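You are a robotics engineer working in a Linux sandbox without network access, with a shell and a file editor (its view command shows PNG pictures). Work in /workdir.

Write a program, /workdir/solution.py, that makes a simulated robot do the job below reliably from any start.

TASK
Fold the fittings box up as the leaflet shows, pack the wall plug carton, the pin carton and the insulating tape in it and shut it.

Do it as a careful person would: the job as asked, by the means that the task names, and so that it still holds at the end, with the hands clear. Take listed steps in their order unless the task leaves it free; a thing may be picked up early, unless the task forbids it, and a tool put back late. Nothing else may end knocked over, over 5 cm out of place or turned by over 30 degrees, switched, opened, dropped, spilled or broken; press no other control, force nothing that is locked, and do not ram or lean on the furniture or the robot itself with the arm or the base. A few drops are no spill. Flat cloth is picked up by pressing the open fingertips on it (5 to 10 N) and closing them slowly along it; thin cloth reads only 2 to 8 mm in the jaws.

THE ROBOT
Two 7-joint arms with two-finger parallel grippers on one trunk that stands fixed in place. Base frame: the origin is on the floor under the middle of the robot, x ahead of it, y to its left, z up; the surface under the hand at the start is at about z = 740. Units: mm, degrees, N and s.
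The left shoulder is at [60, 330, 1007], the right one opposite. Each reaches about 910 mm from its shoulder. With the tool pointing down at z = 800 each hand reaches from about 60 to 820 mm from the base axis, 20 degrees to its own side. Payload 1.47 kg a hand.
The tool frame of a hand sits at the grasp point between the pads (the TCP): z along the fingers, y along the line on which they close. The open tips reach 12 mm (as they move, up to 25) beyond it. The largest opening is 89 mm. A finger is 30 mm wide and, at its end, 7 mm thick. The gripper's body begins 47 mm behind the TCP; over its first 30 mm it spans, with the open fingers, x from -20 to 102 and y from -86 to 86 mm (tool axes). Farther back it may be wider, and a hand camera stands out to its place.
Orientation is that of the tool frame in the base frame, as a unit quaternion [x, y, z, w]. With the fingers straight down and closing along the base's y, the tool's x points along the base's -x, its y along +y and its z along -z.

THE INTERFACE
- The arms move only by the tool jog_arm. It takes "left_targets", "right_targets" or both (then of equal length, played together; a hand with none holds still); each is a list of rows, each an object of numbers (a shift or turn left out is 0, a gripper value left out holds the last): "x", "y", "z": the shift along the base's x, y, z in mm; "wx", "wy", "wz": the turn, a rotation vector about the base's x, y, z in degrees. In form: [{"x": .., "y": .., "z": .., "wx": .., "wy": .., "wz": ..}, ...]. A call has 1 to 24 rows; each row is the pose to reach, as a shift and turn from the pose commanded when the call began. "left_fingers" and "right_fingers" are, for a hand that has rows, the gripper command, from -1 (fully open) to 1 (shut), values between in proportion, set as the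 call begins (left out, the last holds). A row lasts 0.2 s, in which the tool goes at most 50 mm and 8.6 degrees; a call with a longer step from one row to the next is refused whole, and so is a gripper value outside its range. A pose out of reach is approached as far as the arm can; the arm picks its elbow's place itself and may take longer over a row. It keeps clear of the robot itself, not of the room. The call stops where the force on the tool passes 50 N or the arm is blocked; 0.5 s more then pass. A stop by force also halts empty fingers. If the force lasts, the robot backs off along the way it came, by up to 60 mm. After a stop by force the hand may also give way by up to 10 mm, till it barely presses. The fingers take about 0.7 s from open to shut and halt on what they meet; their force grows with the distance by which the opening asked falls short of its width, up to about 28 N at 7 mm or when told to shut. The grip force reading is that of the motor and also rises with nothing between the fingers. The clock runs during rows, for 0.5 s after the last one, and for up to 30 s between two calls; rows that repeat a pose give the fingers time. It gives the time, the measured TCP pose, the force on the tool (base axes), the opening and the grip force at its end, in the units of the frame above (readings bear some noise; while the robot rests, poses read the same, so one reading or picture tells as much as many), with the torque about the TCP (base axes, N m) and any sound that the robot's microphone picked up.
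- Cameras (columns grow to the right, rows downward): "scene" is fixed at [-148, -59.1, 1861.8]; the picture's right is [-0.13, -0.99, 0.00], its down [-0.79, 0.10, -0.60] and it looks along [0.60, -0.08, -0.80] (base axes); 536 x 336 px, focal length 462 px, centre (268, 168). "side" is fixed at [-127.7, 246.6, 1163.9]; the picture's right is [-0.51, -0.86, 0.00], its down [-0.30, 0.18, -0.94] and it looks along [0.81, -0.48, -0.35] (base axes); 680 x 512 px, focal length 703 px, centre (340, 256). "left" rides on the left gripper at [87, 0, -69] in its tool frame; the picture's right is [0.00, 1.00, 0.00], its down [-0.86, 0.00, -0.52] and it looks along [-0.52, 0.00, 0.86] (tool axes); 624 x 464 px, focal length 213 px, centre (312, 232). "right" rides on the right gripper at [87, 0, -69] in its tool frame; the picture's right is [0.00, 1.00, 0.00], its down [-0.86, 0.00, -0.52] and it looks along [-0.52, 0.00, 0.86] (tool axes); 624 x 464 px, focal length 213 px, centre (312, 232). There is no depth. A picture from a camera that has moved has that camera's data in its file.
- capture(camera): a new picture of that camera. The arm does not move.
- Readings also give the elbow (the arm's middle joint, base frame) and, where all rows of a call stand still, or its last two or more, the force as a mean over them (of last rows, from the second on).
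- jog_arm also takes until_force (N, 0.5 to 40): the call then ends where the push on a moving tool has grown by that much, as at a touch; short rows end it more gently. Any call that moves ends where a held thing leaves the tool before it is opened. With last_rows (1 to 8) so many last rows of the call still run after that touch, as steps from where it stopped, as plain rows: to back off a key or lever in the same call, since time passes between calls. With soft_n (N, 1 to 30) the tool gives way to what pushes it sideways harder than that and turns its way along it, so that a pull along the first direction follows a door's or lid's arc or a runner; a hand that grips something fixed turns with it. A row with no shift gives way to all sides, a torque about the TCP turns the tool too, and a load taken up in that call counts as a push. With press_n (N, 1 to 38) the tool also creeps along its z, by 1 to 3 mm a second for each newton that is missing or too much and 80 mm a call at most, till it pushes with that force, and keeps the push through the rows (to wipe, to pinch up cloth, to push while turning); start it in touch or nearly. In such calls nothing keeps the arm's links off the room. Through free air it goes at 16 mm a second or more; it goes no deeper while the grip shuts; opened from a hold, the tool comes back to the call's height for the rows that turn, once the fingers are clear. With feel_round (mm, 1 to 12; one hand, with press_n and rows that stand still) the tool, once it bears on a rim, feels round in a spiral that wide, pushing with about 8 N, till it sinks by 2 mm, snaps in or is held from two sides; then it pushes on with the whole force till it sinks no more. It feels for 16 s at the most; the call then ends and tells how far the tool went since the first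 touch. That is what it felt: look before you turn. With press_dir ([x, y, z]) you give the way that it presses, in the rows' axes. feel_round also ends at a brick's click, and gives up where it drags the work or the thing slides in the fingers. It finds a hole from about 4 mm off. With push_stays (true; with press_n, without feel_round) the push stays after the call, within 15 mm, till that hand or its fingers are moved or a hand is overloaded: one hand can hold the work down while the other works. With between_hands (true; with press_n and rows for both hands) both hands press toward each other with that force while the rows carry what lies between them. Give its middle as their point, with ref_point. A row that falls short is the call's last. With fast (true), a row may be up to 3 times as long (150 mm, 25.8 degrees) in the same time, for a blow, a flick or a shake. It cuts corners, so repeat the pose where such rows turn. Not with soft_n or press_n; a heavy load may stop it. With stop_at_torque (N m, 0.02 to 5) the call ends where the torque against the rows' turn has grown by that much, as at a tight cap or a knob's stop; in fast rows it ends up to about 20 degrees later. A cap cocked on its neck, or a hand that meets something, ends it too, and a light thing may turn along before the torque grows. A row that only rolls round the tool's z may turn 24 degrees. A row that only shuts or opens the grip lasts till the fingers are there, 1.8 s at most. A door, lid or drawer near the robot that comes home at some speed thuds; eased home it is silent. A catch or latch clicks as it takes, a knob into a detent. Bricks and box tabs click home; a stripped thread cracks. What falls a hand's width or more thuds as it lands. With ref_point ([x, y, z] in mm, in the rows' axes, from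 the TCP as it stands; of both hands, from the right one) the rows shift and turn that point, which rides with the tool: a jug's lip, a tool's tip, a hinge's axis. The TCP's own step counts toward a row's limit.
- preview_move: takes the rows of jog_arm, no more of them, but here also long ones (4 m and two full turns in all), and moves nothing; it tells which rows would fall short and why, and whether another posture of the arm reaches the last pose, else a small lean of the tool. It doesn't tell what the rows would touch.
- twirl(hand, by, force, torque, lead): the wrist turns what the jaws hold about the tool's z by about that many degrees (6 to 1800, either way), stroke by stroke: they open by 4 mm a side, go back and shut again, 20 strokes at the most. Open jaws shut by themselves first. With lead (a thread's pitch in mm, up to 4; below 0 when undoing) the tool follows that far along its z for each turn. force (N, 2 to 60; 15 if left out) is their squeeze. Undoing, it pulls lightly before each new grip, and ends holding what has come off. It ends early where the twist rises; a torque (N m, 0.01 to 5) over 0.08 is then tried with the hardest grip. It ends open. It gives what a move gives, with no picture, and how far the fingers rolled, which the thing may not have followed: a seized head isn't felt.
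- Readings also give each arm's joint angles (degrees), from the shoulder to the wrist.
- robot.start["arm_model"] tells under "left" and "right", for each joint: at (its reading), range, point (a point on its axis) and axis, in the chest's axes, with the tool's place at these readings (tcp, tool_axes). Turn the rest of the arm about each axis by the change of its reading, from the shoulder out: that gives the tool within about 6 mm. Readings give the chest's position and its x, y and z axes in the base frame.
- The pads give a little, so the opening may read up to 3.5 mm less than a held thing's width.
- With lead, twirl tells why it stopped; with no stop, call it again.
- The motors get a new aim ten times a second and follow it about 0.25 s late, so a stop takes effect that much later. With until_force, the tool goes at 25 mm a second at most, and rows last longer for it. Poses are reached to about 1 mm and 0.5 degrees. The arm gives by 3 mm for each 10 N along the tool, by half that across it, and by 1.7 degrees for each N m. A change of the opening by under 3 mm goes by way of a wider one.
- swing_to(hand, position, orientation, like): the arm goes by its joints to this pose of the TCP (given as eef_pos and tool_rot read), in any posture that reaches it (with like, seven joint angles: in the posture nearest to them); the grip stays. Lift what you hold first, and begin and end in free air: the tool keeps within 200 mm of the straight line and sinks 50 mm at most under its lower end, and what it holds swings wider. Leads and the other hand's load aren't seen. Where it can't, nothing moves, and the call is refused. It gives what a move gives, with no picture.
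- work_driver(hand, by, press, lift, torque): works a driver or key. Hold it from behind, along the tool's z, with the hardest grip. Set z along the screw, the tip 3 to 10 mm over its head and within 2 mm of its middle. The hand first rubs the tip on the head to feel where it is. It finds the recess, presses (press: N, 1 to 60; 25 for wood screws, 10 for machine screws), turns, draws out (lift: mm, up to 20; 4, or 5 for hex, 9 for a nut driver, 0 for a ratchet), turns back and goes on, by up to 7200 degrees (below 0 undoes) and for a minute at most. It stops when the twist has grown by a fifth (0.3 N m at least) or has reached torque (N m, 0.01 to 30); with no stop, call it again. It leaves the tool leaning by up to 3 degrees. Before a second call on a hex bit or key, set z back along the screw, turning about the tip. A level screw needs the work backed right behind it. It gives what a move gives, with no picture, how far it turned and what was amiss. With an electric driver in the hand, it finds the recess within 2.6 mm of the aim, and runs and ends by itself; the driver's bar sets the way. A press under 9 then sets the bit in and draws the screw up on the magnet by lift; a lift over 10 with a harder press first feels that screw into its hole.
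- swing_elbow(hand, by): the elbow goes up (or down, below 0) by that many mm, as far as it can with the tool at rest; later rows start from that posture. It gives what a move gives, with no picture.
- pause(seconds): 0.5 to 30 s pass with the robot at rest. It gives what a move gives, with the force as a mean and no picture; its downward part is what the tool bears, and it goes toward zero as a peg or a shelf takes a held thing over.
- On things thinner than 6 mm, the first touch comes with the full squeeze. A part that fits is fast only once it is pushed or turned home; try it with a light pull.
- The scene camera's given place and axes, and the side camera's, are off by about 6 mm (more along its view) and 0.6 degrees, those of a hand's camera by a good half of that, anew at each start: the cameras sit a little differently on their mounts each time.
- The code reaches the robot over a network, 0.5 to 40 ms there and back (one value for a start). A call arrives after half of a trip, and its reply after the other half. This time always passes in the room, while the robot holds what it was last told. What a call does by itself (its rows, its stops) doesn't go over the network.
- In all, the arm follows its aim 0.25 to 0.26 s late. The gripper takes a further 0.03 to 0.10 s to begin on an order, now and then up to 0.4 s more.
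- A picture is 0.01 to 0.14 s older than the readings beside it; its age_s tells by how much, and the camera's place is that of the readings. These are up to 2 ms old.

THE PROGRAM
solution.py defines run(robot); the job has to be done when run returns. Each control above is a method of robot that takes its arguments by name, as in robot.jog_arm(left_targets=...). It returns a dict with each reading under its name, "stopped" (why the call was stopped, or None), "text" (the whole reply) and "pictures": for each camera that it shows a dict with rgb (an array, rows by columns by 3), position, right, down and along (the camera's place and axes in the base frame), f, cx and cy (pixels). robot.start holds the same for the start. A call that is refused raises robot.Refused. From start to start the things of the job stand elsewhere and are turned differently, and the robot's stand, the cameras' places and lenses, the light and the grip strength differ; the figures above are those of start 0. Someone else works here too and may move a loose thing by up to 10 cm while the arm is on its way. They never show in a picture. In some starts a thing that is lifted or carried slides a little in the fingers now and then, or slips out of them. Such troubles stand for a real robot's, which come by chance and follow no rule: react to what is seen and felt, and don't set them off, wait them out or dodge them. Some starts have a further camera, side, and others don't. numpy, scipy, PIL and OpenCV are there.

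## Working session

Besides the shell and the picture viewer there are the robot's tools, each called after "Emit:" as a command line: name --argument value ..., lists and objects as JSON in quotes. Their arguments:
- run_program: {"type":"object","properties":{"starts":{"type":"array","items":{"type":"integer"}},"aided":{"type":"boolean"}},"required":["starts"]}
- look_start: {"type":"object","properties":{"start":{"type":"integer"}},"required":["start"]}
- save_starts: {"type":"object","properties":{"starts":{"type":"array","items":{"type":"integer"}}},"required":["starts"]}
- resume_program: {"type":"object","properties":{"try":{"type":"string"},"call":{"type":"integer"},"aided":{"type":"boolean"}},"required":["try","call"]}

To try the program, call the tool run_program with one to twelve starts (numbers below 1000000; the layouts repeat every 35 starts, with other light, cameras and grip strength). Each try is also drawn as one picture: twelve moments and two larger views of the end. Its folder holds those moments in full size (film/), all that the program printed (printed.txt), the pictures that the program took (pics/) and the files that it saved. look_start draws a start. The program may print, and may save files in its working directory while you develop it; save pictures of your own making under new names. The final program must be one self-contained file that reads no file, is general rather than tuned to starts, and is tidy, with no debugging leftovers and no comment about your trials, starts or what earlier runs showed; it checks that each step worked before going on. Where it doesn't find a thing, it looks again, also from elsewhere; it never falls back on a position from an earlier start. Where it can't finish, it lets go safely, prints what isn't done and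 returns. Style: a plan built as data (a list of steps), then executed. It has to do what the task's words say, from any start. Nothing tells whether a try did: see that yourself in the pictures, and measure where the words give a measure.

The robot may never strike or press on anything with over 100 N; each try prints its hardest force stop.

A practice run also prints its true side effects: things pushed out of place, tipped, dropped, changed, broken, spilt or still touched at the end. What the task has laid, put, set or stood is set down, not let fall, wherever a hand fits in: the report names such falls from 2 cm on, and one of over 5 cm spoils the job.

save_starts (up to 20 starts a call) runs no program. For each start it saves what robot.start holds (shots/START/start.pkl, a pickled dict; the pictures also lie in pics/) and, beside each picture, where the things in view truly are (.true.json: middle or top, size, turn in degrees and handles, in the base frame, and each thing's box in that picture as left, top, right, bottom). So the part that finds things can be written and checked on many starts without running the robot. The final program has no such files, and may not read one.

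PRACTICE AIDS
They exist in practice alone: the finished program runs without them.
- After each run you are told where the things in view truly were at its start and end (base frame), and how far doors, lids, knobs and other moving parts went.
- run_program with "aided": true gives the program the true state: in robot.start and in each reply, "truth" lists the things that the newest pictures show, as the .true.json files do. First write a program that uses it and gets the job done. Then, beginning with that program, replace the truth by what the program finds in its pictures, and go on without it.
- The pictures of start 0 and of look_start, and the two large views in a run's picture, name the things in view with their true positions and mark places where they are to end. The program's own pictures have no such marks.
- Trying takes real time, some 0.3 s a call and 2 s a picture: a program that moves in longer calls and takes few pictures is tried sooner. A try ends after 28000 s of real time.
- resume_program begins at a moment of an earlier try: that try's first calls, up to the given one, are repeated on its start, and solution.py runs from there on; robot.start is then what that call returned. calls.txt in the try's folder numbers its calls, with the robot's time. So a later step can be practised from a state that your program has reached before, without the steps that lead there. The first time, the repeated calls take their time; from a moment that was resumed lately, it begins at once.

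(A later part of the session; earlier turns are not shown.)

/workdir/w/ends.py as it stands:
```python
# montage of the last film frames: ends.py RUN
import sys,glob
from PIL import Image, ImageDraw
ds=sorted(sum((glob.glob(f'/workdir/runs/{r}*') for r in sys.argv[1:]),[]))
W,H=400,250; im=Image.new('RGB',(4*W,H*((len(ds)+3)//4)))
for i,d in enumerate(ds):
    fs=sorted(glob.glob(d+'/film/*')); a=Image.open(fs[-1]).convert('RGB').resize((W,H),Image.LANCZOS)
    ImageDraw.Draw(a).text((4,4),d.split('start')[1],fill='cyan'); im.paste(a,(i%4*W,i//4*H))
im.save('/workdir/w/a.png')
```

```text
truly, parts that move: fittings box left front ear turns from 90 (shut) to 0 (open) degrees: -0 at the start, -0 to 165 on the way, 89.4 at the end; fittings box front wall turns from 90 (shut) to 0 (open) degrees: 0 at the start, -0.4 to 89.9 on the way, 87.1 at the end; fittings box left outer wall turns from 90 (shut) to 0 (open) degrees: -0 at the start, -0 to 90.6 on the way, 89.5 at the end; fittings box left wall top turns from 90 (shut) to 0 (open) degrees: -0 at the start, -0 to 102.8 on the way, 95.5 at the end; fittings box left inner wall turns from 90 (shut) to 0 (open) degrees: -0 at the start, -0 to 106.2 on the way, 83.6 at the end; fittings box left back ear turns from 90 (shut) to 0 (open) degrees: 0 at the start, 0 to 159.9 on the way, 89.4 at the end; fittings box left lid wing turns from 90 (shut) to 0 (open) degrees: 0 at the start, -0.7 to 164.4 on the way, 95 at the end; fittings box right front ear turns from 90 (shut) to 0 (open) degrees: -0 at the start, -0 to 164.8 on the way, 89.4 at the end
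The box is folded, packed and shut.

start 4205: the program ran to its end; ended at 591 s after 329 calls; force stops 0; side effects: none; picture: runs/084_start4205/film.png
truly, at the start (base frame, mm): fittings box middle [584.0, -100.0, 741.0], turned -83.0 degrees; wall plug carton middle [512.0, 147.0, 749.0], turned 21.0 degrees; fittings box inside top [588.0, -99.0, 742.0], turned -83.0 degrees; pin carton middle [801.0, -147.0, 750.0], turned 23.0 degrees; insulating tape middle [440.0, 55.0, 748.0], turned 42.0 degrees; fittings box right front ear middle [523.0, -207.0, 741.0], turned to 0.0 degrees (shut 90.0, open 0.0); fittings box right wall top middle [599.0, -234.0, 741.0], turned to -0.0 degrees (shut 90.0, open 0.0); fittings box right inner wall middle [602.0, -262.0, 741.0], turned to -0.0 degrees (shut 90.0, open 0.0); fittings box right outer wall middle [596.0, -206.0, 741.0], turned to 0.0 degrees (shut 90.0, open 0.0); fittings box front wall middle [510.0, -108.0, 741.0], turned to 0.0 degrees (shut 90.0, open 0.0); fittings box right back ear middle [667.0, -190.0, 741.0], turned to 0.0 degrees (shut 90.0, open 0.0); fittings box back wall middle [658.0, -91.0, 741.0], turned to -0.0 degrees (shut 90.0, open 0.0); fittings box right lid wing middle [742.0, -174.0, 741.0], turned to 0.0 degrees (shut 90.0, open 0.0); fittings box left front ear middle [500.0, -10.0, 741.0], turned to -0.0 degrees (shut 90.0, open 0.0); fittings box lid middle [731.0, -83.0, 741.0], turned to -0.0 degrees (shut 90.0, open 0.0); fittings box left outer wall middle [571.0, 6.0, 741.0], turned to -0.0 degrees (shut 90.0, open 0.0)
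truly, at the end (base frame, mm): fittings box middle [469.0, -66.0, 741.0], turned -74.0 degrees; wall plug carton middle [466.0, -32.0, 751.0], turned 15.0 degrees; fittings box inside top [473.0, -65.0, 742.0], turned -74.0 degrees; pin carton middle [481.0, -93.0, 750.0], turned 16.0 degrees; insulating tape middle [472.0, -42.0, 768.0], turned 51.0 degrees; fittings box right wall top middle [490.0, -141.0, 793.0], turned to 94.7 degrees (shut 90.0, open 0.0); fittings box right front ear middle [462.0, -149.0, 766.0], turned to 89.4 degrees (shut 90.0, open 0.0); fittings box right outer wall middle [491.0, -144.0, 767.0], turned to 89.5 degrees (shut 90.0, open 0.0); fittings box right lid wing middle [487.0, -134.0, 772.0], turned to 95.3 degrees (shut 90.0, open 0.0); fittings box right inner wall middle [489.0, -139.0, 767.0], turned to 84.5 degrees (shut 90.0, open 0.0); fittings box right back ear middle [516.0, -134.0, 765.0], turned to 89.4 degrees (shut 90.0, open 0.0); fittings box front wall middle [421.0, -79.0, 767.0], turned to 87.1 degrees (shut 90.0, open 0.0); fittings box tuck flap middle [424.0, -78.0, 766.0], turned to 88.5 degrees (shut 90.0, open 0.0); fittings box lid middle [469.0, -66.0, 791.0], turned to 91.0 degrees (shut 90.0, open 0.0)
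truly, parts that move: fittings box right front ear turns from 90 (shut) to 0 (open) degrees: 0 at the start, 0 to 162.9 on the way, 89.4 at the end; fittings box right wall top turns from 90 (shut) to 0 (open) degrees: -0 at the start, -0 to 102.9 on the way, 94.7 at the end; fittings box right inner wall turns from 90 (shut) to 0 (open) degrees: -0 at the start, -0.1 to 105.6 on the way, 84.5 at the end; fittings box right outer wall turns from 90 (shut) to 0 (open) degrees: 0 at the start, -1.6 to 90.7 on the way, 89.5 at the end; fittings box front wall turns from 90 (shut) to 0 (open) degrees: 0 at the start, -0.6 to 89.9 on the way, 87.1 at the end; fittings box right back ear turns from 90 (shut) to 0 (open) degrees: 0 at the start, -0.3 to 172 on the way, 89.4 at the end; fittings box back wall turns from 90 (shut) to 0 (open) degrees: -0 at the start, -0 to 140.8 on the way, 91.5 at the end; fittings box right lid wing turns from 90 (shut) to 0 (open) degrees: 0 at the start, 0 to 165 on the way, 95.3 at the end
The box is folded, packed and shut.

start 4207: the program ran to its end; ended at 578 s after 329 calls; force stops 0; side effects: none; picture: runs/084_start4207/film.png
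truly, at the start (base frame, mm): fittings box middle [485.0, -53.0, 741.0], turned -81.0 degrees; wall plug carton middle [569.0, 109.0, 749.0], turned 41.0 degrees; fittings box inside top [489.0, -52.0, 742.0], turned -81.0 degrees; pin carton middle [845.0, -177.0, 748.0], turned -92.0 degrees; insulating tape middle [419.0, 135.0, 750.0], turned -168.0 degrees; fittings box left inner wall middle [458.0, 108.0, 741.0], turned to -0.0 degrees (shut 90.0, open 0.0); fittings box left wall top middle [463.0, 81.0, 741.0], turned to -0.0 degrees (shut 90.0, open 0.0); fittings box left outer wall middle [467.0, 53.0, 741.0], turned to -0.0 degrees (shut 90.0, open 0.0); fittings box left front ear middle [397.0, 33.0, 741.0], turned to -0.0 degrees (shut 90.0, open 0.0); fittings box left back ear middle [540.0, 57.0, 741.0], turned to 0.0 degrees (shut 90.0, open 0.0); fittings box right outer wall middle [502.0, -159.0, 741.0], turned to -0.0 degrees (shut 90.0, open 0.0); fittings box right front ear middle [429.0, -163.0, 741.0], turned to -0.0 degrees (shut 90.0, open 0.0); fittings box right wall top middle [507.0, -186.0, 741.0], turned to -0.0 degrees (shut 90.0, open 0.0); fittings box right inner wall middle [511.0, -214.0, 741.0], turned to -0.0 degrees (shut 90.0, open 0.0); fittings box right back ear middle [573.0, -139.0, 741.0], turned to 0.0 degrees (shut 90.0, open 0.0); fittings box front wall middle [412.0, -65.0, 741.0], turned to 0.0 degrees (shut 90.0, open 0.0)
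truly, at the end (base frame, mm): fittings box middle [476.0, -62.0, 741.0], turned -74.0 degrees; wall plug carton middle [474.0, -33.0, 751.0], turned 16.0 degrees; fittings box inside top [480.0, -61.0, 742.0], turned -74.0 degrees; pin carton middle [491.0, -89.0, 750.0], turned 15.0 degrees; insulating tape middle [481.0, -39.0, 768.0], turned 105.0 degrees; fittings box right wall top middle [498.0, -138.0, 793.0], turned to 94.4 degrees (shut 90.0, open 0.0); fittings box right front ear middle [470.0, -145.0, 766.0], turned to 89.4 degrees (shut 90.0, open 0.0); fittings box right outer wall middle [498.0, -140.0, 767.0], turned to 89.5 degrees (shut 90.0, open 0.0); fittings box right inner wall middle [497.0, -135.0, 767.0], turned to 84.7 degrees (shut 90.0, open 0.0); fittings box right lid wing middle [495.0, -129.0, 772.0], turned to 97.3 degrees (shut 90.0, open 0.0); fittings box right back ear middle [524.0, -130.0, 765.0], turned to 89.4 degrees (shut 90.0, open 0.0); fittings box front wall middle [428.0, -75.0, 767.0], turned to 87.1 degrees (shut 90.0, open 0.0); fittings box tuck flap middle [431.0, -75.0, 766.0], turned to 88.5 degrees (shut 90.0, open 0.0); fittings box lid middle [476.0, -62.0, 791.0], turned to 91.0 degrees (shut 90.0, open 0.0)
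truly, parts that move: fittings box left inner wall turns from 90 (shut) to 0 (open) degrees: -0 at the start, -0 to 106.2 on the way, 83.7 at the end; fittings box left wall top turns from 90 (shut) to 0 (open) degrees: -0 at the start, -0 to 102.8 on the way, 95.5 at the end; fittings box left outer wall turns from 90 (shut) to 0 (open) degrees: -0 at the start, -0.7 to 90.6 on the way, 89.5 at the end; fittings box left front ear turns from 90 (shut) to 0 (open) degrees: -0 at the start, -0 to 166.5 on the way, 89.4 at the end; fittings box left back ear turns from 90 (shut) to 0 (open) degrees: 0 at the start, 0 to 161.2 on the way, 89.4 at the end; fittings box right outer wall turns from 90 (shut) to 0 (open) degrees: -0 at the start, -1.9 to 90.7 on the way, 89.5 at the end; fittings box right front ear turns from 90 (shut) to 0 (open) degrees: -0 at the start, -0 to 165.3 on the way, 89.4 at the end; fittings box right wall top turns from 90 (shut) to 0 (open) degrees: -0 at the start, -0 to 102.8 on the way, 94.4 at the end
The box is folded, packed and shut.

start 4208: the program ran to its end; ended at 596 s after 327 calls; force stops 0; side effects: none; picture: runs/084_start4208/film.png
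truly, at the start (base frame, mm): fittings box middle [591.0, -179.0, 741.0], turned -77.0 degrees; wall plug carton middle [586.0, 88.0, 749.0], turned 44.0 degrees; fittings box inside top [595.0, -178.0, 742.0], turned -77.0 degrees; pin carton middle [863.0, -161.0, 750.0], turned -144.0 degrees; insulating tape middle [479.0, 159.0, 748.0], turned 133.0 degrees; fittings box front wall middle [519.0, -195.0, 741.0], turned to 0.0 degrees (shut 90.0, open 0.0); fittings box left front ear middle [498.0, -98.0, 741.0], turned to -0.0 degrees (shut 90.0, open 0.0); fittings box right front ear middle [542.0, -292.0, 741.0], turned to -0.0 degrees (shut 90.0, open 0.0); fittings box left outer wall middle [568.0, -74.0, 741.0], turned to -0.0 degrees (shut 90.0, open 0.0); fittings box right outer wall middle [615.0, -283.0, 741.0], turned to 0.0 degrees (shut 90.0, open 0.0); fittings box left wall top middle [562.0, -47.0, 741.0], turned to -0.0 degrees (shut 90.0, open 0.0); fittings box left inner wall middle [555.0, -20.0, 741.0], turned to -0.0 degrees (shut 90.0, open 0.0); fittings box right wall top middle [621.0, -311.0, 741.0], turned to -0.0 degrees (shut 90.0, open 0.0); fittings box right inner wall middle [627.0, -338.0, 741.0], turned to -0.0 degrees (shut 90.0, open 0.0); fittings box back wall middle [664.0, -162.0, 741.0], turned to -0.0 degrees (shut 90.0, open 0.0); fittings box left back ear middle [640.0, -66.0, 741.0], turned to 0.0 degrees (shut 90.0, open 0.0)
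truly, at the end (base frame, mm): fittings box middle [473.0, -61.0, 741.0], turned -73.0 degrees; wall plug carton middle [467.0, -32.0, 751.0], turned 17.0 degrees; fittings box inside top [477.0, -60.0, 742.0], turned -73.0 degrees; pin carton middle [484.0, -90.0, 750.0], turned -164.0 degrees; insulating tape middle [471.0, -39.0, 768.0], turned 92.0 degrees; fittings box right wall top middle [496.0, -137.0, 793.0], turned to 94.6 degrees (shut 90.0, open 0.0); fittings box right outer wall middle [497.0, -139.0, 767.0], turned to 89.5 degrees (shut 90.0, open 0.0); fittings box right lid wing middle [493.0, -129.0, 772.0], turned to 96.0 degrees (shut 90.0, open 0.0); fittings box right inner wall middle [496.0, -134.0, 767.0], turned to 84.6 degrees (shut 90.0, open 0.0); fittings box right back ear middle [522.0, -129.0, 765.0], turned to 89.4 degrees (shut 90.0, open 0.0); fittings box front wall middle [426.0, -76.0, 767.0], turned to 87.2 degrees (shut 90.0, open 0.0); fittings box tuck flap middle [429.0, -75.0, 766.0], turned to 88.5 degrees (shut 90.0, open 0.0); fittings box lid middle [473.0, -61.0, 791.0], turned to 91.0 degrees (shut 90.0, open 0.0)
truly, parts that move: fittings box front wall turns from 90 (shut) to 0 (open) degrees: 0 at the start, -1.1 to 90 on the way, 87.2 at the end; fittings box left front ear turns from 90 (shut) to 0 (open) degrees: -0 at the start, -0 to 167.3 on the way, 89.4 at the end; fittings box right front ear turns from 90 (shut) to 0 (open) degrees: -0 at the start, -0 to 162.9 on the way, 89.4 at the end; fittings box left outer wall turns from 90 (shut) to 0 (open) degrees: -0 at the start, -0.1 to 90.6 on the way, 89.5 at the end; fittings box right outer wall turns from 90 (shut) to 0 (open) degrees: 0 at the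 start, -2 to 90.6 on the way, 89.5 at the end; fittings box left wall top turns from 90 (shut) to 0 (open) degrees: -0 at the start, -0 to 102.9 on the way, 95.7 at the end; fittings box left inner wall turns from 90 (shut) to 0 (open) degrees: -0 at the start, -0 to 108.9 on the way, 83.5 at the end; fittings box right wall top turns from 90 (shut) to 0 (open) degrees: -0 at the start, -0 to 102.9 on the way, 94.6 at the end
The box is folded, packed and shut.

start 4210: the program ran to its end; ended at 604 s after 328 calls; force stops 0; side effects: none; picture: runs/084_start4210/film.png
truly, at the start (base frame, mm): fittings box middle [639.0, -222.0, 741.0], turned -26.0 degrees; wall plug carton middle [560.0, 21.0, 749.0], turned -146.0 degrees; fittings box inside top [641.0, -218.0, 742.0], turned -26.0 degrees; pin carton middle [872.0, -353.0, 748.0], turned 80.0 degrees; insulating tape middle [510.0, 109.0, 748.0], turned 171.0 degrees; fittings box left lid wing middle [622.0, -48.0, 741.0], turned to 0.0 degrees (shut 90.0, open 0.0); fittings box left front ear middle [518.0, -244.0, 741.0], turned to -0.0 degrees (shut 90.0, open 0.0); fittings box left back ear middle [582.0, -113.0, 741.0], turned to 0.0 degrees (shut 90.0, open 0.0); fittings box left inner wall middle [493.0, -150.0, 741.0], turned to -0.0 degrees (shut 90.0, open 0.0); fittings box left wall top middle [517.0, -163.0, 741.0], turned to -0.0 degrees (shut 90.0, open 0.0); fittings box front wall middle [607.0, -288.0, 741.0], turned to 0.0 degrees (shut 90.0, open 0.0); fittings box left outer wall middle [543.0, -175.0, 741.0], turned to -0.0 degrees (shut 90.0, open 0.0); fittings box tuck flap middle [735.0, -26.0, 741.0], turned to -0.0 degrees (shut 90.0, open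 0.0); fittings box lid middle [704.0, -89.0, 741.0], turned to -0.0 degrees (shut 90.0, open 0.0); fittings box back wall middle [672.0, -155.0, 741.0], turned to -0.0 degrees (shut 90.0, open 0.0); fittings box right front ear middle [696.0, -331.0, 741.0], turned to -0.0 degrees (shut 90.0, open 0.0)
truly, at the end (base frame, mm): fittings box middle [492.0, -77.0, 741.0], turned -74.0 degrees; wall plug carton middle [485.0, -51.0, 751.0], turned 15.0 degrees; fittings box inside top [496.0, -76.0, 742.0], turned -74.0 degrees; pin carton middle [505.0, -107.0, 750.0], turned -164.0 degrees; insulating tape middle [494.0, -55.0, 768.0], turned 118.0 degrees; fittings box right wall top middle [514.0, -153.0, 793.0], turned to 94.3 degrees (shut 90.0, open 0.0); fittings box right front ear middle [486.0, -161.0, 767.0], turned to 89.4 degrees (shut 90.0, open 0.0); fittings box right outer wall middle [515.0, -155.0, 767.0], turned to 89.5 degrees (shut 90.0, open 0.0); fittings box right lid wing middle [511.0, -145.0, 772.0], turned to 96.8 degrees (shut 90.0, open 0.0); fittings box right inner wall middle [513.0, -150.0, 767.0], turned to 84.9 degrees (shut 90.0, open 0.0); fittings box right back ear middle [540.0, -145.0, 765.0], turned to 89.4 degrees (shut 90.0, open 0.0); fittings box front wall middle [444.0, -91.0, 767.0], turned to 86.4 degrees (shut 90.0, open 0.0); fittings box tuck flap middle [447.0, -90.0, 766.0], turned to 88.5 degrees (shut 90.0, open 0.0); fittings box lid middle [492.0, -77.0, 791.0], turned to 91.0 degrees (shut 90.0, open 0.0)
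truly, parts that move: fittings box left lid wing turns from 90 (shut) to 0 (open) degrees: 0 at the start, -0.7 to 162.4 on the way, 93.9 at the end; fittings box left front ear turns from 90 (shut) to 0 (open) degrees: -0 at the start, -0 to 161.5 on the way, 89.4 at the end; fittings box left back ear turns from 90 (shut) to 0 (open) degrees: 0 at the start, 0 to 160.6 on the way, 89.4 at the end; fittings box left inner wall turns from 90 (shut) to 0 (open) degrees: -0 at the start, -0 to 106.9 on the way, 87.2 at the end; fittings box left wall top turns from 90 (shut) to 0 (open) degrees: -0 at the start, -0 to 102.8 on the way, 92 at the end; fittings box front wall turns from 90 (shut) to 0 (open) degrees: 0 at the start, -0.8 to 89.5 on the way, 86.4 at the end; fittings box left outer wall turns from 90 (shut) to 0 (open) degrees: -0 at the start, -0 to 90.8 on the way, 89.5 at the end; fittings box tuck flap turns from 90 (shut) to 0 (open) degrees: -0 at the start, -0 to 116.5 on the way, 88.5 at the end
The box is folded, packed and shut.

start 4211: the program ran to its end; ended at 597 s after 328 calls; force stops 0; side effects: none; picture: runs/084_start4211/film.png
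truly, at the start (base frame, mm): fittings box middle [517.0, -190.0, 741.0], turned -39.0 degrees; wall plug carton middle [570.0, 87.0, 749.0], turned -69.0 degrees; fittings box inside top [520.0, -187.0, 742.0], turned -39.0 degrees; pin carton middle [873.0, -329.0, 748.0], turned -147.0 degrees; insulating tape middle [477.0, 38.0, 748.0], turned -164.0 degrees; fittings box right front ear middle [549.0, -309.0, 741.0], turned to -0.0 degrees (shut 90.0, open 0.0); fittings box front wall middle [471.0, -248.0, 741.0], turned to 0.0 degrees (shut 90.0, open 0.0); fittings box right wall top middle [623.0, -275.0, 741.0], turned to -0.0 degrees (shut 90.0, open 0.0); fittings box right inner wall middle [644.0, -292.0, 741.0], turned to -0.0 degrees (shut 90.0, open 0.0); fittings box right outer wall middle [601.0, -257.0, 741.0], turned to -0.0 degrees (shut 90.0, open 0.0); fittings box left inner wall middle [390.0, -88.0, 741.0], turned to -0.0 degrees (shut 90.0, open 0.0); fittings box right back ear middle [640.0, -195.0, 741.0], turned to 0.0 degrees (shut 90.0, open 0.0); fittings box left lid wing middle [539.0, -16.0, 741.0], turned to 0.0 degrees (shut 90.0, open 0.0); fittings box left front ear middle [394.0, -185.0, 741.0], turned to -0.0 degrees (shut 90.0, open 0.0); fittings box left back ear middle [485.0, -71.0, 741.0], turned to 0.0 degrees (shut 90.0, open 0.0); fittings box left wall top middle [412.0, -105.0, 741.0], turned to -0.0 degrees (shut 90.0, open 0.0)
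truly, at the end (base frame, mm): fittings box middle [468.0, -106.0, 741.0], turned -73.0 degrees; wall plug carton middle [461.0, -77.0, 751.0], turned -162.0 degrees; fittings box inside top [472.0, -105.0, 742.0], turned -73.0 degrees; pin carton middle [479.0, -136.0, 750.0], turned -162.0 degrees; insulating tape middle [469.0, -82.0, 768.0], turned -116.0 degrees; fittings box right wall top middle [491.0, -181.0, 793.0], turned to 94.4 degrees (shut 90.0, open 0.0); fittings box right front ear middle [464.0, -190.0, 766.0], turned to 89.4 degrees (shut 90.0, open 0.0); fittings box right outer wall middle [492.0, -184.0, 767.0], turned to 89.5 degrees (shut 90.0, open 0.0); fittings box right lid wing middle [488.0, -174.0, 772.0], turned to 95.5 degrees (shut 90.0, open 0.0); fittings box right inner wall middle [490.0, -179.0, 767.0], turned to 84.8 degrees (shut 90.0, open 0.0); fittings box right back ear middle [517.0, -173.0, 765.0], turned to 89.4 degrees (shut 90.0, open 0.0); fittings box front wall middle [420.0, -121.0, 767.0], turned to 87.2 degrees (shut 90.0, open 0.0); fittings box tuck flap middle [423.0, -120.0, 766.0], turned to 88.5 degrees (shut 90.0, open 0.0); fittings box lid middle [468.0, -106.0, 791.0], turned to 91.0 degrees (shut 90.0, open 0.0); fittings box back wall middle [514.0, -92.0, 767.0], turned to 91.5 degrees (shut 90.0, open 0.0)
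truly, parts that move: fittings box right front ear turns from 90 (shut) to 0 (open) degrees: -0 at the start, -0 to 162.3 on the way, 89.4 at the end; fittings box front wall turns from 90 (shut) to 0 (open) degrees: 0 at the start, -0.6 to 89.7 on the way, 87.2 at the end; fittings box right wall top turns from 90 (shut) to 0 (open) degrees: -0 at the start, -0 to 103 on the way, 94.4 at the end; fittings box right inner wall turns from 90 (shut) to 0 (open) degrees: -0 at the start, -0 to 106 on the way, 84.8 at the end; fittings box right outer wall turns from 90 (shut) to 0 (open) degrees: -0 at the start, -1.8 to 90.7 on the way, 89.5 at the end; fittings box left inner wall turns from 90 (shut) to 0 (open) degrees: -0 at the start, -0 to 107.4 on the way, 85.4 at the end; fittings box right back ear turns from 90 (shut) to 0 (open) degrees: 0 at the start, -0.3 to 172 on the way, 89.4 at the end; fittings box left lid wing turns from 90 (shut) to 0 (open) degrees: 0 at the start, -1.6 to 160.4 on the way, 92.8 at the end
The box is folded, packed and shut.

start 4212: the program ran to its end; ended at 621 s after 341 calls; force stops 0; side effects: none; picture: runs/084_start4212/film.png
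truly, at the start (base frame, mm): fittings box middle [518.0, -145.0, 741.0], turned -82.0 degrees; wall plug carton middle [465.0, 135.0, 749.0], turned -46.0 degrees; fittings box inside top [522.0, -145.0, 742.0], turned -82.0 degrees; pin carton middle [800.0, -216.0, 748.0], turned -71.0 degrees; insulating tape middle [313.0, -18.0, 748.0], turned 77.0 degrees; fittings box left inner wall middle [495.0, 16.0, 741.0], turned to -0.0 degrees (shut 90.0, open 0.0); fittings box left wall top middle [499.0, -11.0, 741.0], turned to -0.0 degrees (shut 90.0, open 0.0); box leaflet middle [779.0, 79.0, 873.0], turned -46.0 degrees; fittings box left outer wall middle [503.0, -39.0, 741.0], turned to -0.0 degrees (shut 90.0, open 0.0); fittings box left back ear middle [576.0, -37.0, 741.0], turned to 0.0 degrees (shut 90.0, open 0.0); fittings box right front ear middle [460.0, -254.0, 741.0], turned to -0.0 degrees (shut 90.0, open 0.0); fittings box right wall top middle [537.0, -279.0, 741.0], turned to -0.0 degrees (shut 90.0, open 0.0); fittings box right inner wall middle [541.0, -307.0, 741.0], turned to -0.0 degrees (shut 90.0, open 0.0); fittings box left lid wing middle [653.0, -34.0, 741.0], turned to 0.0 degrees (shut 90.0, open 0.0); fittings box right outer wall middle [533.0, -251.0, 741.0], turned to -0.0 degrees (shut 90.0, open 0.0); fittings box left front ear middle [432.0, -57.0, 741.0], turned to -0.0 degrees (shut 90.0, open 0.0)
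truly, at the end (base frame, mm): fittings box middle [446.0, -93.0, 741.0], turned -69.0 degrees; wall plug carton middle [439.0, -63.0, 751.0], turned -160.0 degrees; fittings box inside top [450.0, -91.0, 742.0], turned -69.0 degrees; pin carton middle [466.0, -119.0, 750.0], turned 20.0 degrees; insulating tape middle [446.0, -69.0, 768.0], turned 137.0 degrees; fittings box right wall top middle [474.0, -166.0, 793.0], turned to 94.5 degrees (shut 90.0, open 0.0); fittings box right front ear middle [447.0, -176.0, 767.0], turned to 89.4 degrees (shut 90.0, open 0.0); fittings box right outer wall middle [475.0, -168.0, 767.0], turned to 89.5 degrees (shut 90.0, open 0.0); fittings box right lid wing middle [470.0, -158.0, 772.0], turned to 97.5 degrees (shut 90.0, open 0.0); fittings box right inner wall middle [473.0, -163.0, 767.0], turned to 84.7 degrees (shut 90.0, open 0.0); fittings box right back ear middle [499.0, -156.0, 765.0], turned to 89.4 degrees (shut 90.0, open 0.0); fittings box front wall middle [399.0, -110.0, 767.0], turned to 86.5 degrees (shut 90.0, open 0.0); fittings box tuck flap middle [402.0, -109.0, 766.0], turned to 88.5 degrees (shut 90.0, open 0.0); fittings box lid middle [446.0, -93.0, 791.0], turned to 91.0 degrees (shut 90.0, open 0.0); fittings box back wall middle [490.0, -75.0, 767.0], turned to 91.5 degrees (shut 90.0, open 0.0)
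truly, parts that move: fittings box left inner wall turns from 90 (shut) to 0 (open) degrees: -0 at the start, -0 to 105.7 on the way, 84.2 at the end; fittings box left wall top turns from 90 (shut) to 0 (open) degrees: -0 at the start, -0 to 103 on the way, 95 at the end; fittings box left outer wall turns from 90 (shut) to 0 (open) degrees: -0 at the start, -0.4 to 90.6 on the way, 89.5 at the end; fittings box left back ear turns from 90 (shut) to 0 (open) degrees: 0 at the start, 0 to 162.6 on the way, 89.4 at the end; fittings box right front ear turns from 90 (shut) to 0 (open) degrees: -0 at the start, -0 to 164.9 on the way, 89.4 at the end; fittings box right wall top turns from 90 (shut) to 0 (open) degrees: -0 at the start, -0 to 102.6 on the way, 94.5 at the end; fittings box right inner wall turns from 90 (shut) to 0 (open) degrees: -0 at the start, -0 to 106.1 on the way, 84.7 at the end; fittings box left lid wing turns from 90 (shut) to 0 (open) degrees: 0 at the start, 0 to 165.6 on the way, 95.7 at the end
The box is folded, packed and shut.

start 4214: the program ran to its end; ended at 602 s after 328 calls; force stops 0; side effects: none; picture: runs/084_start4214/film.png
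truly, at the start (base frame, mm): fittings box middle [517.0, -151.0, 741.0], turned -66.0 degrees; wall plug carton middle [326.0, -1.0, 749.0], turned -141.0 degrees; fittings box inside top [521.0, -149.0, 742.0], turned -66.0 degrees; pin carton middle [882.0, -228.0, 748.0], turned -142.0 degrees; insulating tape middle [499.0, 132.0, 748.0], turned 10.0 degrees; fittings box left inner wall middle [452.0, -2.0, 741.0], turned to -0.0 degrees (shut 90.0, open 0.0); fittings box right front ear middle [490.0, -271.0, 741.0], turned to -0.0 degrees (shut 90.0, open 0.0); fittings box left wall top middle [463.0, -27.0, 741.0], turned to -0.0 degrees (shut 90.0, open 0.0); fittings box front wall middle [449.0, -181.0, 741.0], turned to 0.0 degrees (shut 90.0, open 0.0); fittings box left outer wall middle [474.0, -53.0, 741.0], turned to -0.0 degrees (shut 90.0, open 0.0); fittings box left back ear middle [544.0, -31.0, 741.0], turned to 0.0 degrees (shut 90.0, open 0.0); fittings box right outer wall middle [560.0, -249.0, 741.0], turned to -0.0 degrees (shut 90.0, open 0.0); fittings box right wall top middle [572.0, -275.0, 741.0], turned to -0.0 degrees (shut 90.0, open 0.0); fittings box left lid wing middle [617.0, -7.0, 741.0], turned to 0.0 degrees (shut 90.0, open 0.0); fittings box right inner wall middle [583.0, -300.0, 741.0], turned to -0.0 degrees (shut 90.0, open 0.0); fittings box left front ear middle [411.0, -89.0, 741.0], turned to -0.0 degrees (shut 90.0, open 0.0)
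truly, at the end (base frame, mm): fittings box middle [442.0, -98.0, 741.0], turned -69.0 degrees; wall plug carton middle [434.0, -68.0, 751.0], turned -159.0 degrees; fittings box inside top [446.0, -97.0, 742.0], turned -69.0 degrees; pin carton middle [457.0, -127.0, 750.0], turned -159.0 degrees; insulating tape middle [442.0, -75.0, 768.0], turned -154.0 degrees; fittings box right wall top middle [471.0, -171.0, 793.0], turned to 94.3 degrees (shut 90.0, open 0.0); fittings box right front ear middle [443.0, -182.0, 767.0], turned to 89.4 degrees (shut 90.0, open 0.0); fittings box right outer wall middle [472.0, -173.0, 767.0], turned to 89.5 degrees (shut 90.0, open 0.0); fittings box right lid wing middle [467.0, -164.0, 772.0], turned to 96.6 degrees (shut 90.0, open 0.0); fittings box right inner wall middle [470.0, -169.0, 767.0], turned to 84.9 degrees (shut 90.0, open 0.0); fittings box right back ear middle [496.0, -161.0, 765.0], turned to 89.4 degrees (shut 90.0, open 0.0); fittings box front wall middle [395.0, -117.0, 767.0], turned to 85.4 degrees (shut 90.0, open 0.0); fittings box tuck flap middle [398.0, -115.0, 766.0], turned to 88.4 degrees (shut 90.0, open 0.0); fittings box lid middle [442.0, -98.0, 791.0], turned to 91.0 degrees (shut 90.0, open 0.0); fittings box back wall middle [487.0, -80.0, 767.0], turned to 91.5 degrees (shut 90.0, open 0.0)
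truly, parts that move: fittings box left inner wall turns from 90 (shut) to 0 (open) degrees: -0 at the start, -0 to 106.3 on the way, 86.5 at the end; fittings box right front ear turns from 90 (shut) to 0 (open) degrees: -0 at the start, -0 to 158.6 on the way, 89.4 at the end; fittings box left wall top turns from 90 (shut) to 0 (open) degrees: -0 at the start, -0 to 99.8 on the way, 92.7 at the end; fittings box front wall turns from 90 (shut) to 0 (open) degrees: 0 at the start, -0.8 to 89.6 on the way, 85.4 at the end; fittings box left outer wall turns from 90 (shut) to 0 (open) degrees: -0 at the start, -0 to 91.5 on the way, 89.5 at the end; fittings box left back ear turns from 90 (shut) to 0 (open) degrees: 0 at the start, 0 to 156.1 on the way, 89.4 at the end; fittings box right outer wall turns from 90 (shut) to 0 (open) degrees: -0 at the start, -2 to 90.7 on the way, 89.5 at the end; fittings box right wall top turns from 90 (shut) to 0 (open) degrees: -0 at the start, -0 to 102.7 on the way, 94.3 at the end
The box is folded, packed and shut.

start 4215: the program ran to its end; ended at 633 s after 347 calls; force stops 0; side effects: none; picture: runs/084_start4215/film.png
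truly, at the start (base frame, mm): fittings box middle [553.0, -164.0, 741.0], turned -73.0 degrees; wall plug carton middle [511.0, 50.0, 750.0], turned -64.0 degrees; fittings box inside top [557.0, -163.0, 742.0], turned -73.0 degrees; pin carton middle [807.0, -283.0, 748.0], turned -89.0 degrees; insulating tape middle [485.0, 179.0, 748.0], turned -30.0 degrees; fittings box left inner wall middle [505.0, -8.0, 741.0], turned to -0.0 degrees (shut 90.0, open 0.0); fittings box left wall top middle [513.0, -35.0, 741.0], turned to -0.0 degrees (shut 90.0, open 0.0); fittings box left outer wall middle [521.0, -62.0, 741.0], turned to -0.0 degrees (shut 90.0, open 0.0); fittings box front wall middle [482.0, -186.0, 741.0], turned to -0.0 degrees (shut 90.0, open 0.0); fittings box right front ear middle [513.0, -280.0, 741.0], turned to -0.0 degrees (shut 90.0, open 0.0); fittings box left front ear middle [454.0, -90.0, 741.0], turned to -0.0 degrees (shut 90.0, open 0.0); fittings box left back ear middle [593.0, -48.0, 741.0], turned to 0.0 degrees (shut 90.0, open 0.0); fittings box right outer wall middle [585.0, -266.0, 741.0], turned to -0.0 degrees (shut 90.0, open 0.0); fittings box right wall top middle [593.0, -293.0, 741.0], turned to -0.0 degrees (shut 90.0, open 0.0); fittings box left lid wing middle [668.0, -32.0, 741.0], turned to 0.0 degrees (shut 90.0, open 0.0); box leaflet middle [780.0, 83.0, 873.0], turned -44.0 degrees
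truly, at the end (base frame, mm): fittings box middle [445.0, -90.0, 741.0], turned -69.0 degrees; wall plug carton middle [440.0, -61.0, 751.0], turned -158.0 degrees; fittings box inside top [449.0, -89.0, 742.0], turned -69.0 degrees; pin carton middle [460.0, -119.0, 750.0], turned 21.0 degrees; insulating tape middle [446.0, -67.0, 768.0], turned 81.0 degrees; fittings box right wall top middle [474.0, -164.0, 793.0], turned to 94.7 degrees (shut 90.0, open 0.0); fittings box right front ear middle [447.0, -174.0, 766.0], turned to 89.4 degrees (shut 90.0, open 0.0); fittings box right outer wall middle [475.0, -166.0, 767.0], turned to 89.5 degrees (shut 90.0, open 0.0); fittings box right lid wing middle [470.0, -156.0, 772.0], turned to 97.0 degrees (shut 90.0, open 0.0); fittings box right inner wall middle [473.0, -161.0, 767.0], turned to 84.5 degrees (shut 90.0, open 0.0); fittings box right back ear middle [499.0, -154.0, 765.0], turned to 89.4 degrees (shut 90.0, open 0.0); fittings box front wall middle [399.0, -108.0, 767.0], turned to 87.0 degrees (shut 90.0, open 0.0); fittings box tuck flap middle [401.0, -107.0, 766.0], turned to 88.5 degrees (shut 90.0, open 0.0); fittings box lid middle [445.0, -90.0, 791.0], turned to 91.0 degrees (shut 90.0, open 0.0); fittings box back wall middle [490.0, -73.0, 767.0], turned to 91.5 degrees (shut 90.0, open 0.0)
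truly, parts that move: fittings box left inner wall turns from 90 (shut) to 0 (open) degrees: -0 at the start, -0 to 107.3 on the way, 83.9 at the end; fittings box left wall top turns from 90 (shut) to 0 (open) degrees: -0 at the start, -0 to 102.3 on the way, 95.3 at the end; fittings box left outer wall turns from 90 (shut) to 0 (open) degrees: -0 at the start, -0.1 to 90.7 on the way, 89.5 at the end; fittings box front wall turns from 90 (shut) to 0 (open) degrees: -0 at the start, -0.7 to 89.9 on the way, 87 at the end; fittings box right front ear turns from 90 (shut) to 0 (open) degrees: -0 at the start, -0 to 163.6 on the way, 89.4 at the end; fittings box left front ear turns from 90 (shut) to 0 (open) degrees: -0 at the start, -0 to 163.4 on the way, 89.4 at the end; fittings box left back ear turns from 90 (shut) to 0 (open) degrees: 0 at the start, 0 to 162 on the way, 89.4 at the end; fittings box right outer wall turns from 90 (shut) to 0 (open) degrees: -0 at the start, -1.6 to 90.7 on the way, 89.5 at the end
The box is folded, packed and shut.

start 4217: the program ran to its end; ended at 586 s after 324 calls; force stops 0; side effects: none; picture: runs/084_start4217/film.png
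truly, at the start (base frame, mm): fittings box middle [566.0, -92.0, 741.0], turned -66.0 degrees; wall plug carton middle [392.0, 85.0, 749.0], turned 133.0 degrees; fittings box inside top [569.0, -90.0, 742.0], turned -66.0 degrees; pin carton middle [823.0, -201.0, 748.0], turned -98.0 degrees; insulating tape middle [548.0, 164.0, 748.0], turned -32.0 degrees; fittings box front wall middle [498.0, -122.0, 741.0], turned to 0.0 degrees (shut 90.0, open 0.0); fittings box right front ear middle [540.0, -212.0, 741.0], turned to -0.0 degrees (shut 90.0, open 0.0); fittings box right outer wall middle [609.0, -190.0, 741.0], turned to -0.0 degrees (shut 90.0, open 0.0); fittings box left front ear middle [459.0, -31.0, 741.0], turned to -0.0 degrees (shut 90.0, open 0.0); fittings box right wall top middle [621.0, -216.0, 741.0], turned to -0.0 degrees (shut 90.0, open 0.0); fittings box left inner wall middle [499.0, 57.0, 741.0], turned to -0.0 degrees (shut 90.0, open 0.0); fittings box right inner wall middle [632.0, -241.0, 741.0], turned to -0.0 degrees (shut 90.0, open 0.0); fittings box left outer wall middle [522.0, 6.0, 741.0], turned to -0.0 degrees (shut 90.0, open 0.0); fittings box left wall top middle [510.0, 31.0, 741.0], turned to -0.0 degrees (shut 90.0, open 0.0); fittings box back wall middle [634.0, -62.0, 741.0], turned to -0.0 degrees (shut 90.0, open 0.0); fittings box right back ear middle [673.0, -153.0, 741.0], turned to 0.0 degrees (shut 90.0, open 0.0)
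truly, at the end (base frame, mm): fittings box middle [489.0, -35.0, 741.0], turned -74.0 degrees; wall plug carton middle [483.0, -4.0, 751.0], turned 15.0 degrees; fittings box inside top [493.0, -34.0, 742.0], turned -74.0 degrees; pin carton middle [502.0, -63.0, 750.0], turned 16.0 degrees; insulating tape middle [491.0, -13.0, 768.0], turned -26.0 degrees; fittings box right wall top middle [511.0, -110.0, 793.0], turned to 94.3 degrees (shut 90.0, open 0.0); fittings box right front ear middle [483.0, -118.0, 766.0], turned to 89.4 degrees (shut 90.0, open 0.0); fittings box right outer wall middle [511.0, -113.0, 767.0], turned to 89.5 degrees (shut 90.0, open 0.0); fittings box right inner wall middle [510.0, -108.0, 767.0], turned to 84.9 degrees (shut 90.0, open 0.0); fittings box right lid wing middle [508.0, -103.0, 772.0], turned to 95.3 degrees (shut 90.0, open 0.0); fittings box right back ear middle [537.0, -103.0, 765.0], turned to 89.4 degrees (shut 90.0, open 0.0); fittings box left wall top middle [467.0, 41.0, 793.0], turned to 95.6 degrees (shut 90.0, open 0.0)
truly, parts that move: fittings box front wall turns from 90 (shut) to 0 (open) degrees: 0 at the start, -0.6 to 89.9 on the way, 87.5 at the end; fittings box right front ear turns from 90 (shut) to 0 (open) degrees: -0 at the start, -0 to 164.5 on the way, 89.4 at the end; fittings box right outer wall turns from 90 (shut) to 0 (open) degrees: -0 at the start, -1.5 to 90.6 on the way, 89.5 at the end; fittings box left front ear turns from 90 (shut) to 0 (open) degrees: -0 at the start, -0 to 163.9 on the way, 89.4 at the end; fittings box right wall top turns from 90 (shut) to 0 (open) degrees: -0 at the start, -0 to 102.8 on the way, 94.3 at the end; fittings box left inner wall turns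 from 90 (shut) to 0 (open) degrees: -0 at the start, -0 to 107.5 on the way, 83.6 at the end; fittings box right inner wall turns from 90 (shut) to 0 (open) degrees: -0 at the start, -0 to 105.3 on the way, 84.9 at the end; fittings box left outer wall turns from 90 (shut) to 0 (open) degrees: -0 at the start, -0 to 90.6 on the way, 89.5 at the end
The box is folded, packed and shut.
```

```bash
cd /workdir; python3 w/ends.py 084; head -12 runs/084_start4215/calls.txt | cut -c1-200
```

```text
1 4.7 s swing_to
2 10.3 s swing_to
3 12.1 s jog_arm
4 12.1 s capture
5 16.3 s swing_to
6 17.0 s jog_arm
7 17.1 s capture
8 19.7 s swing_to
9 23.2 s swing_to
10 25.3 s jog_arm
11 25.3 s capture
12 29.6 s swing_to
```

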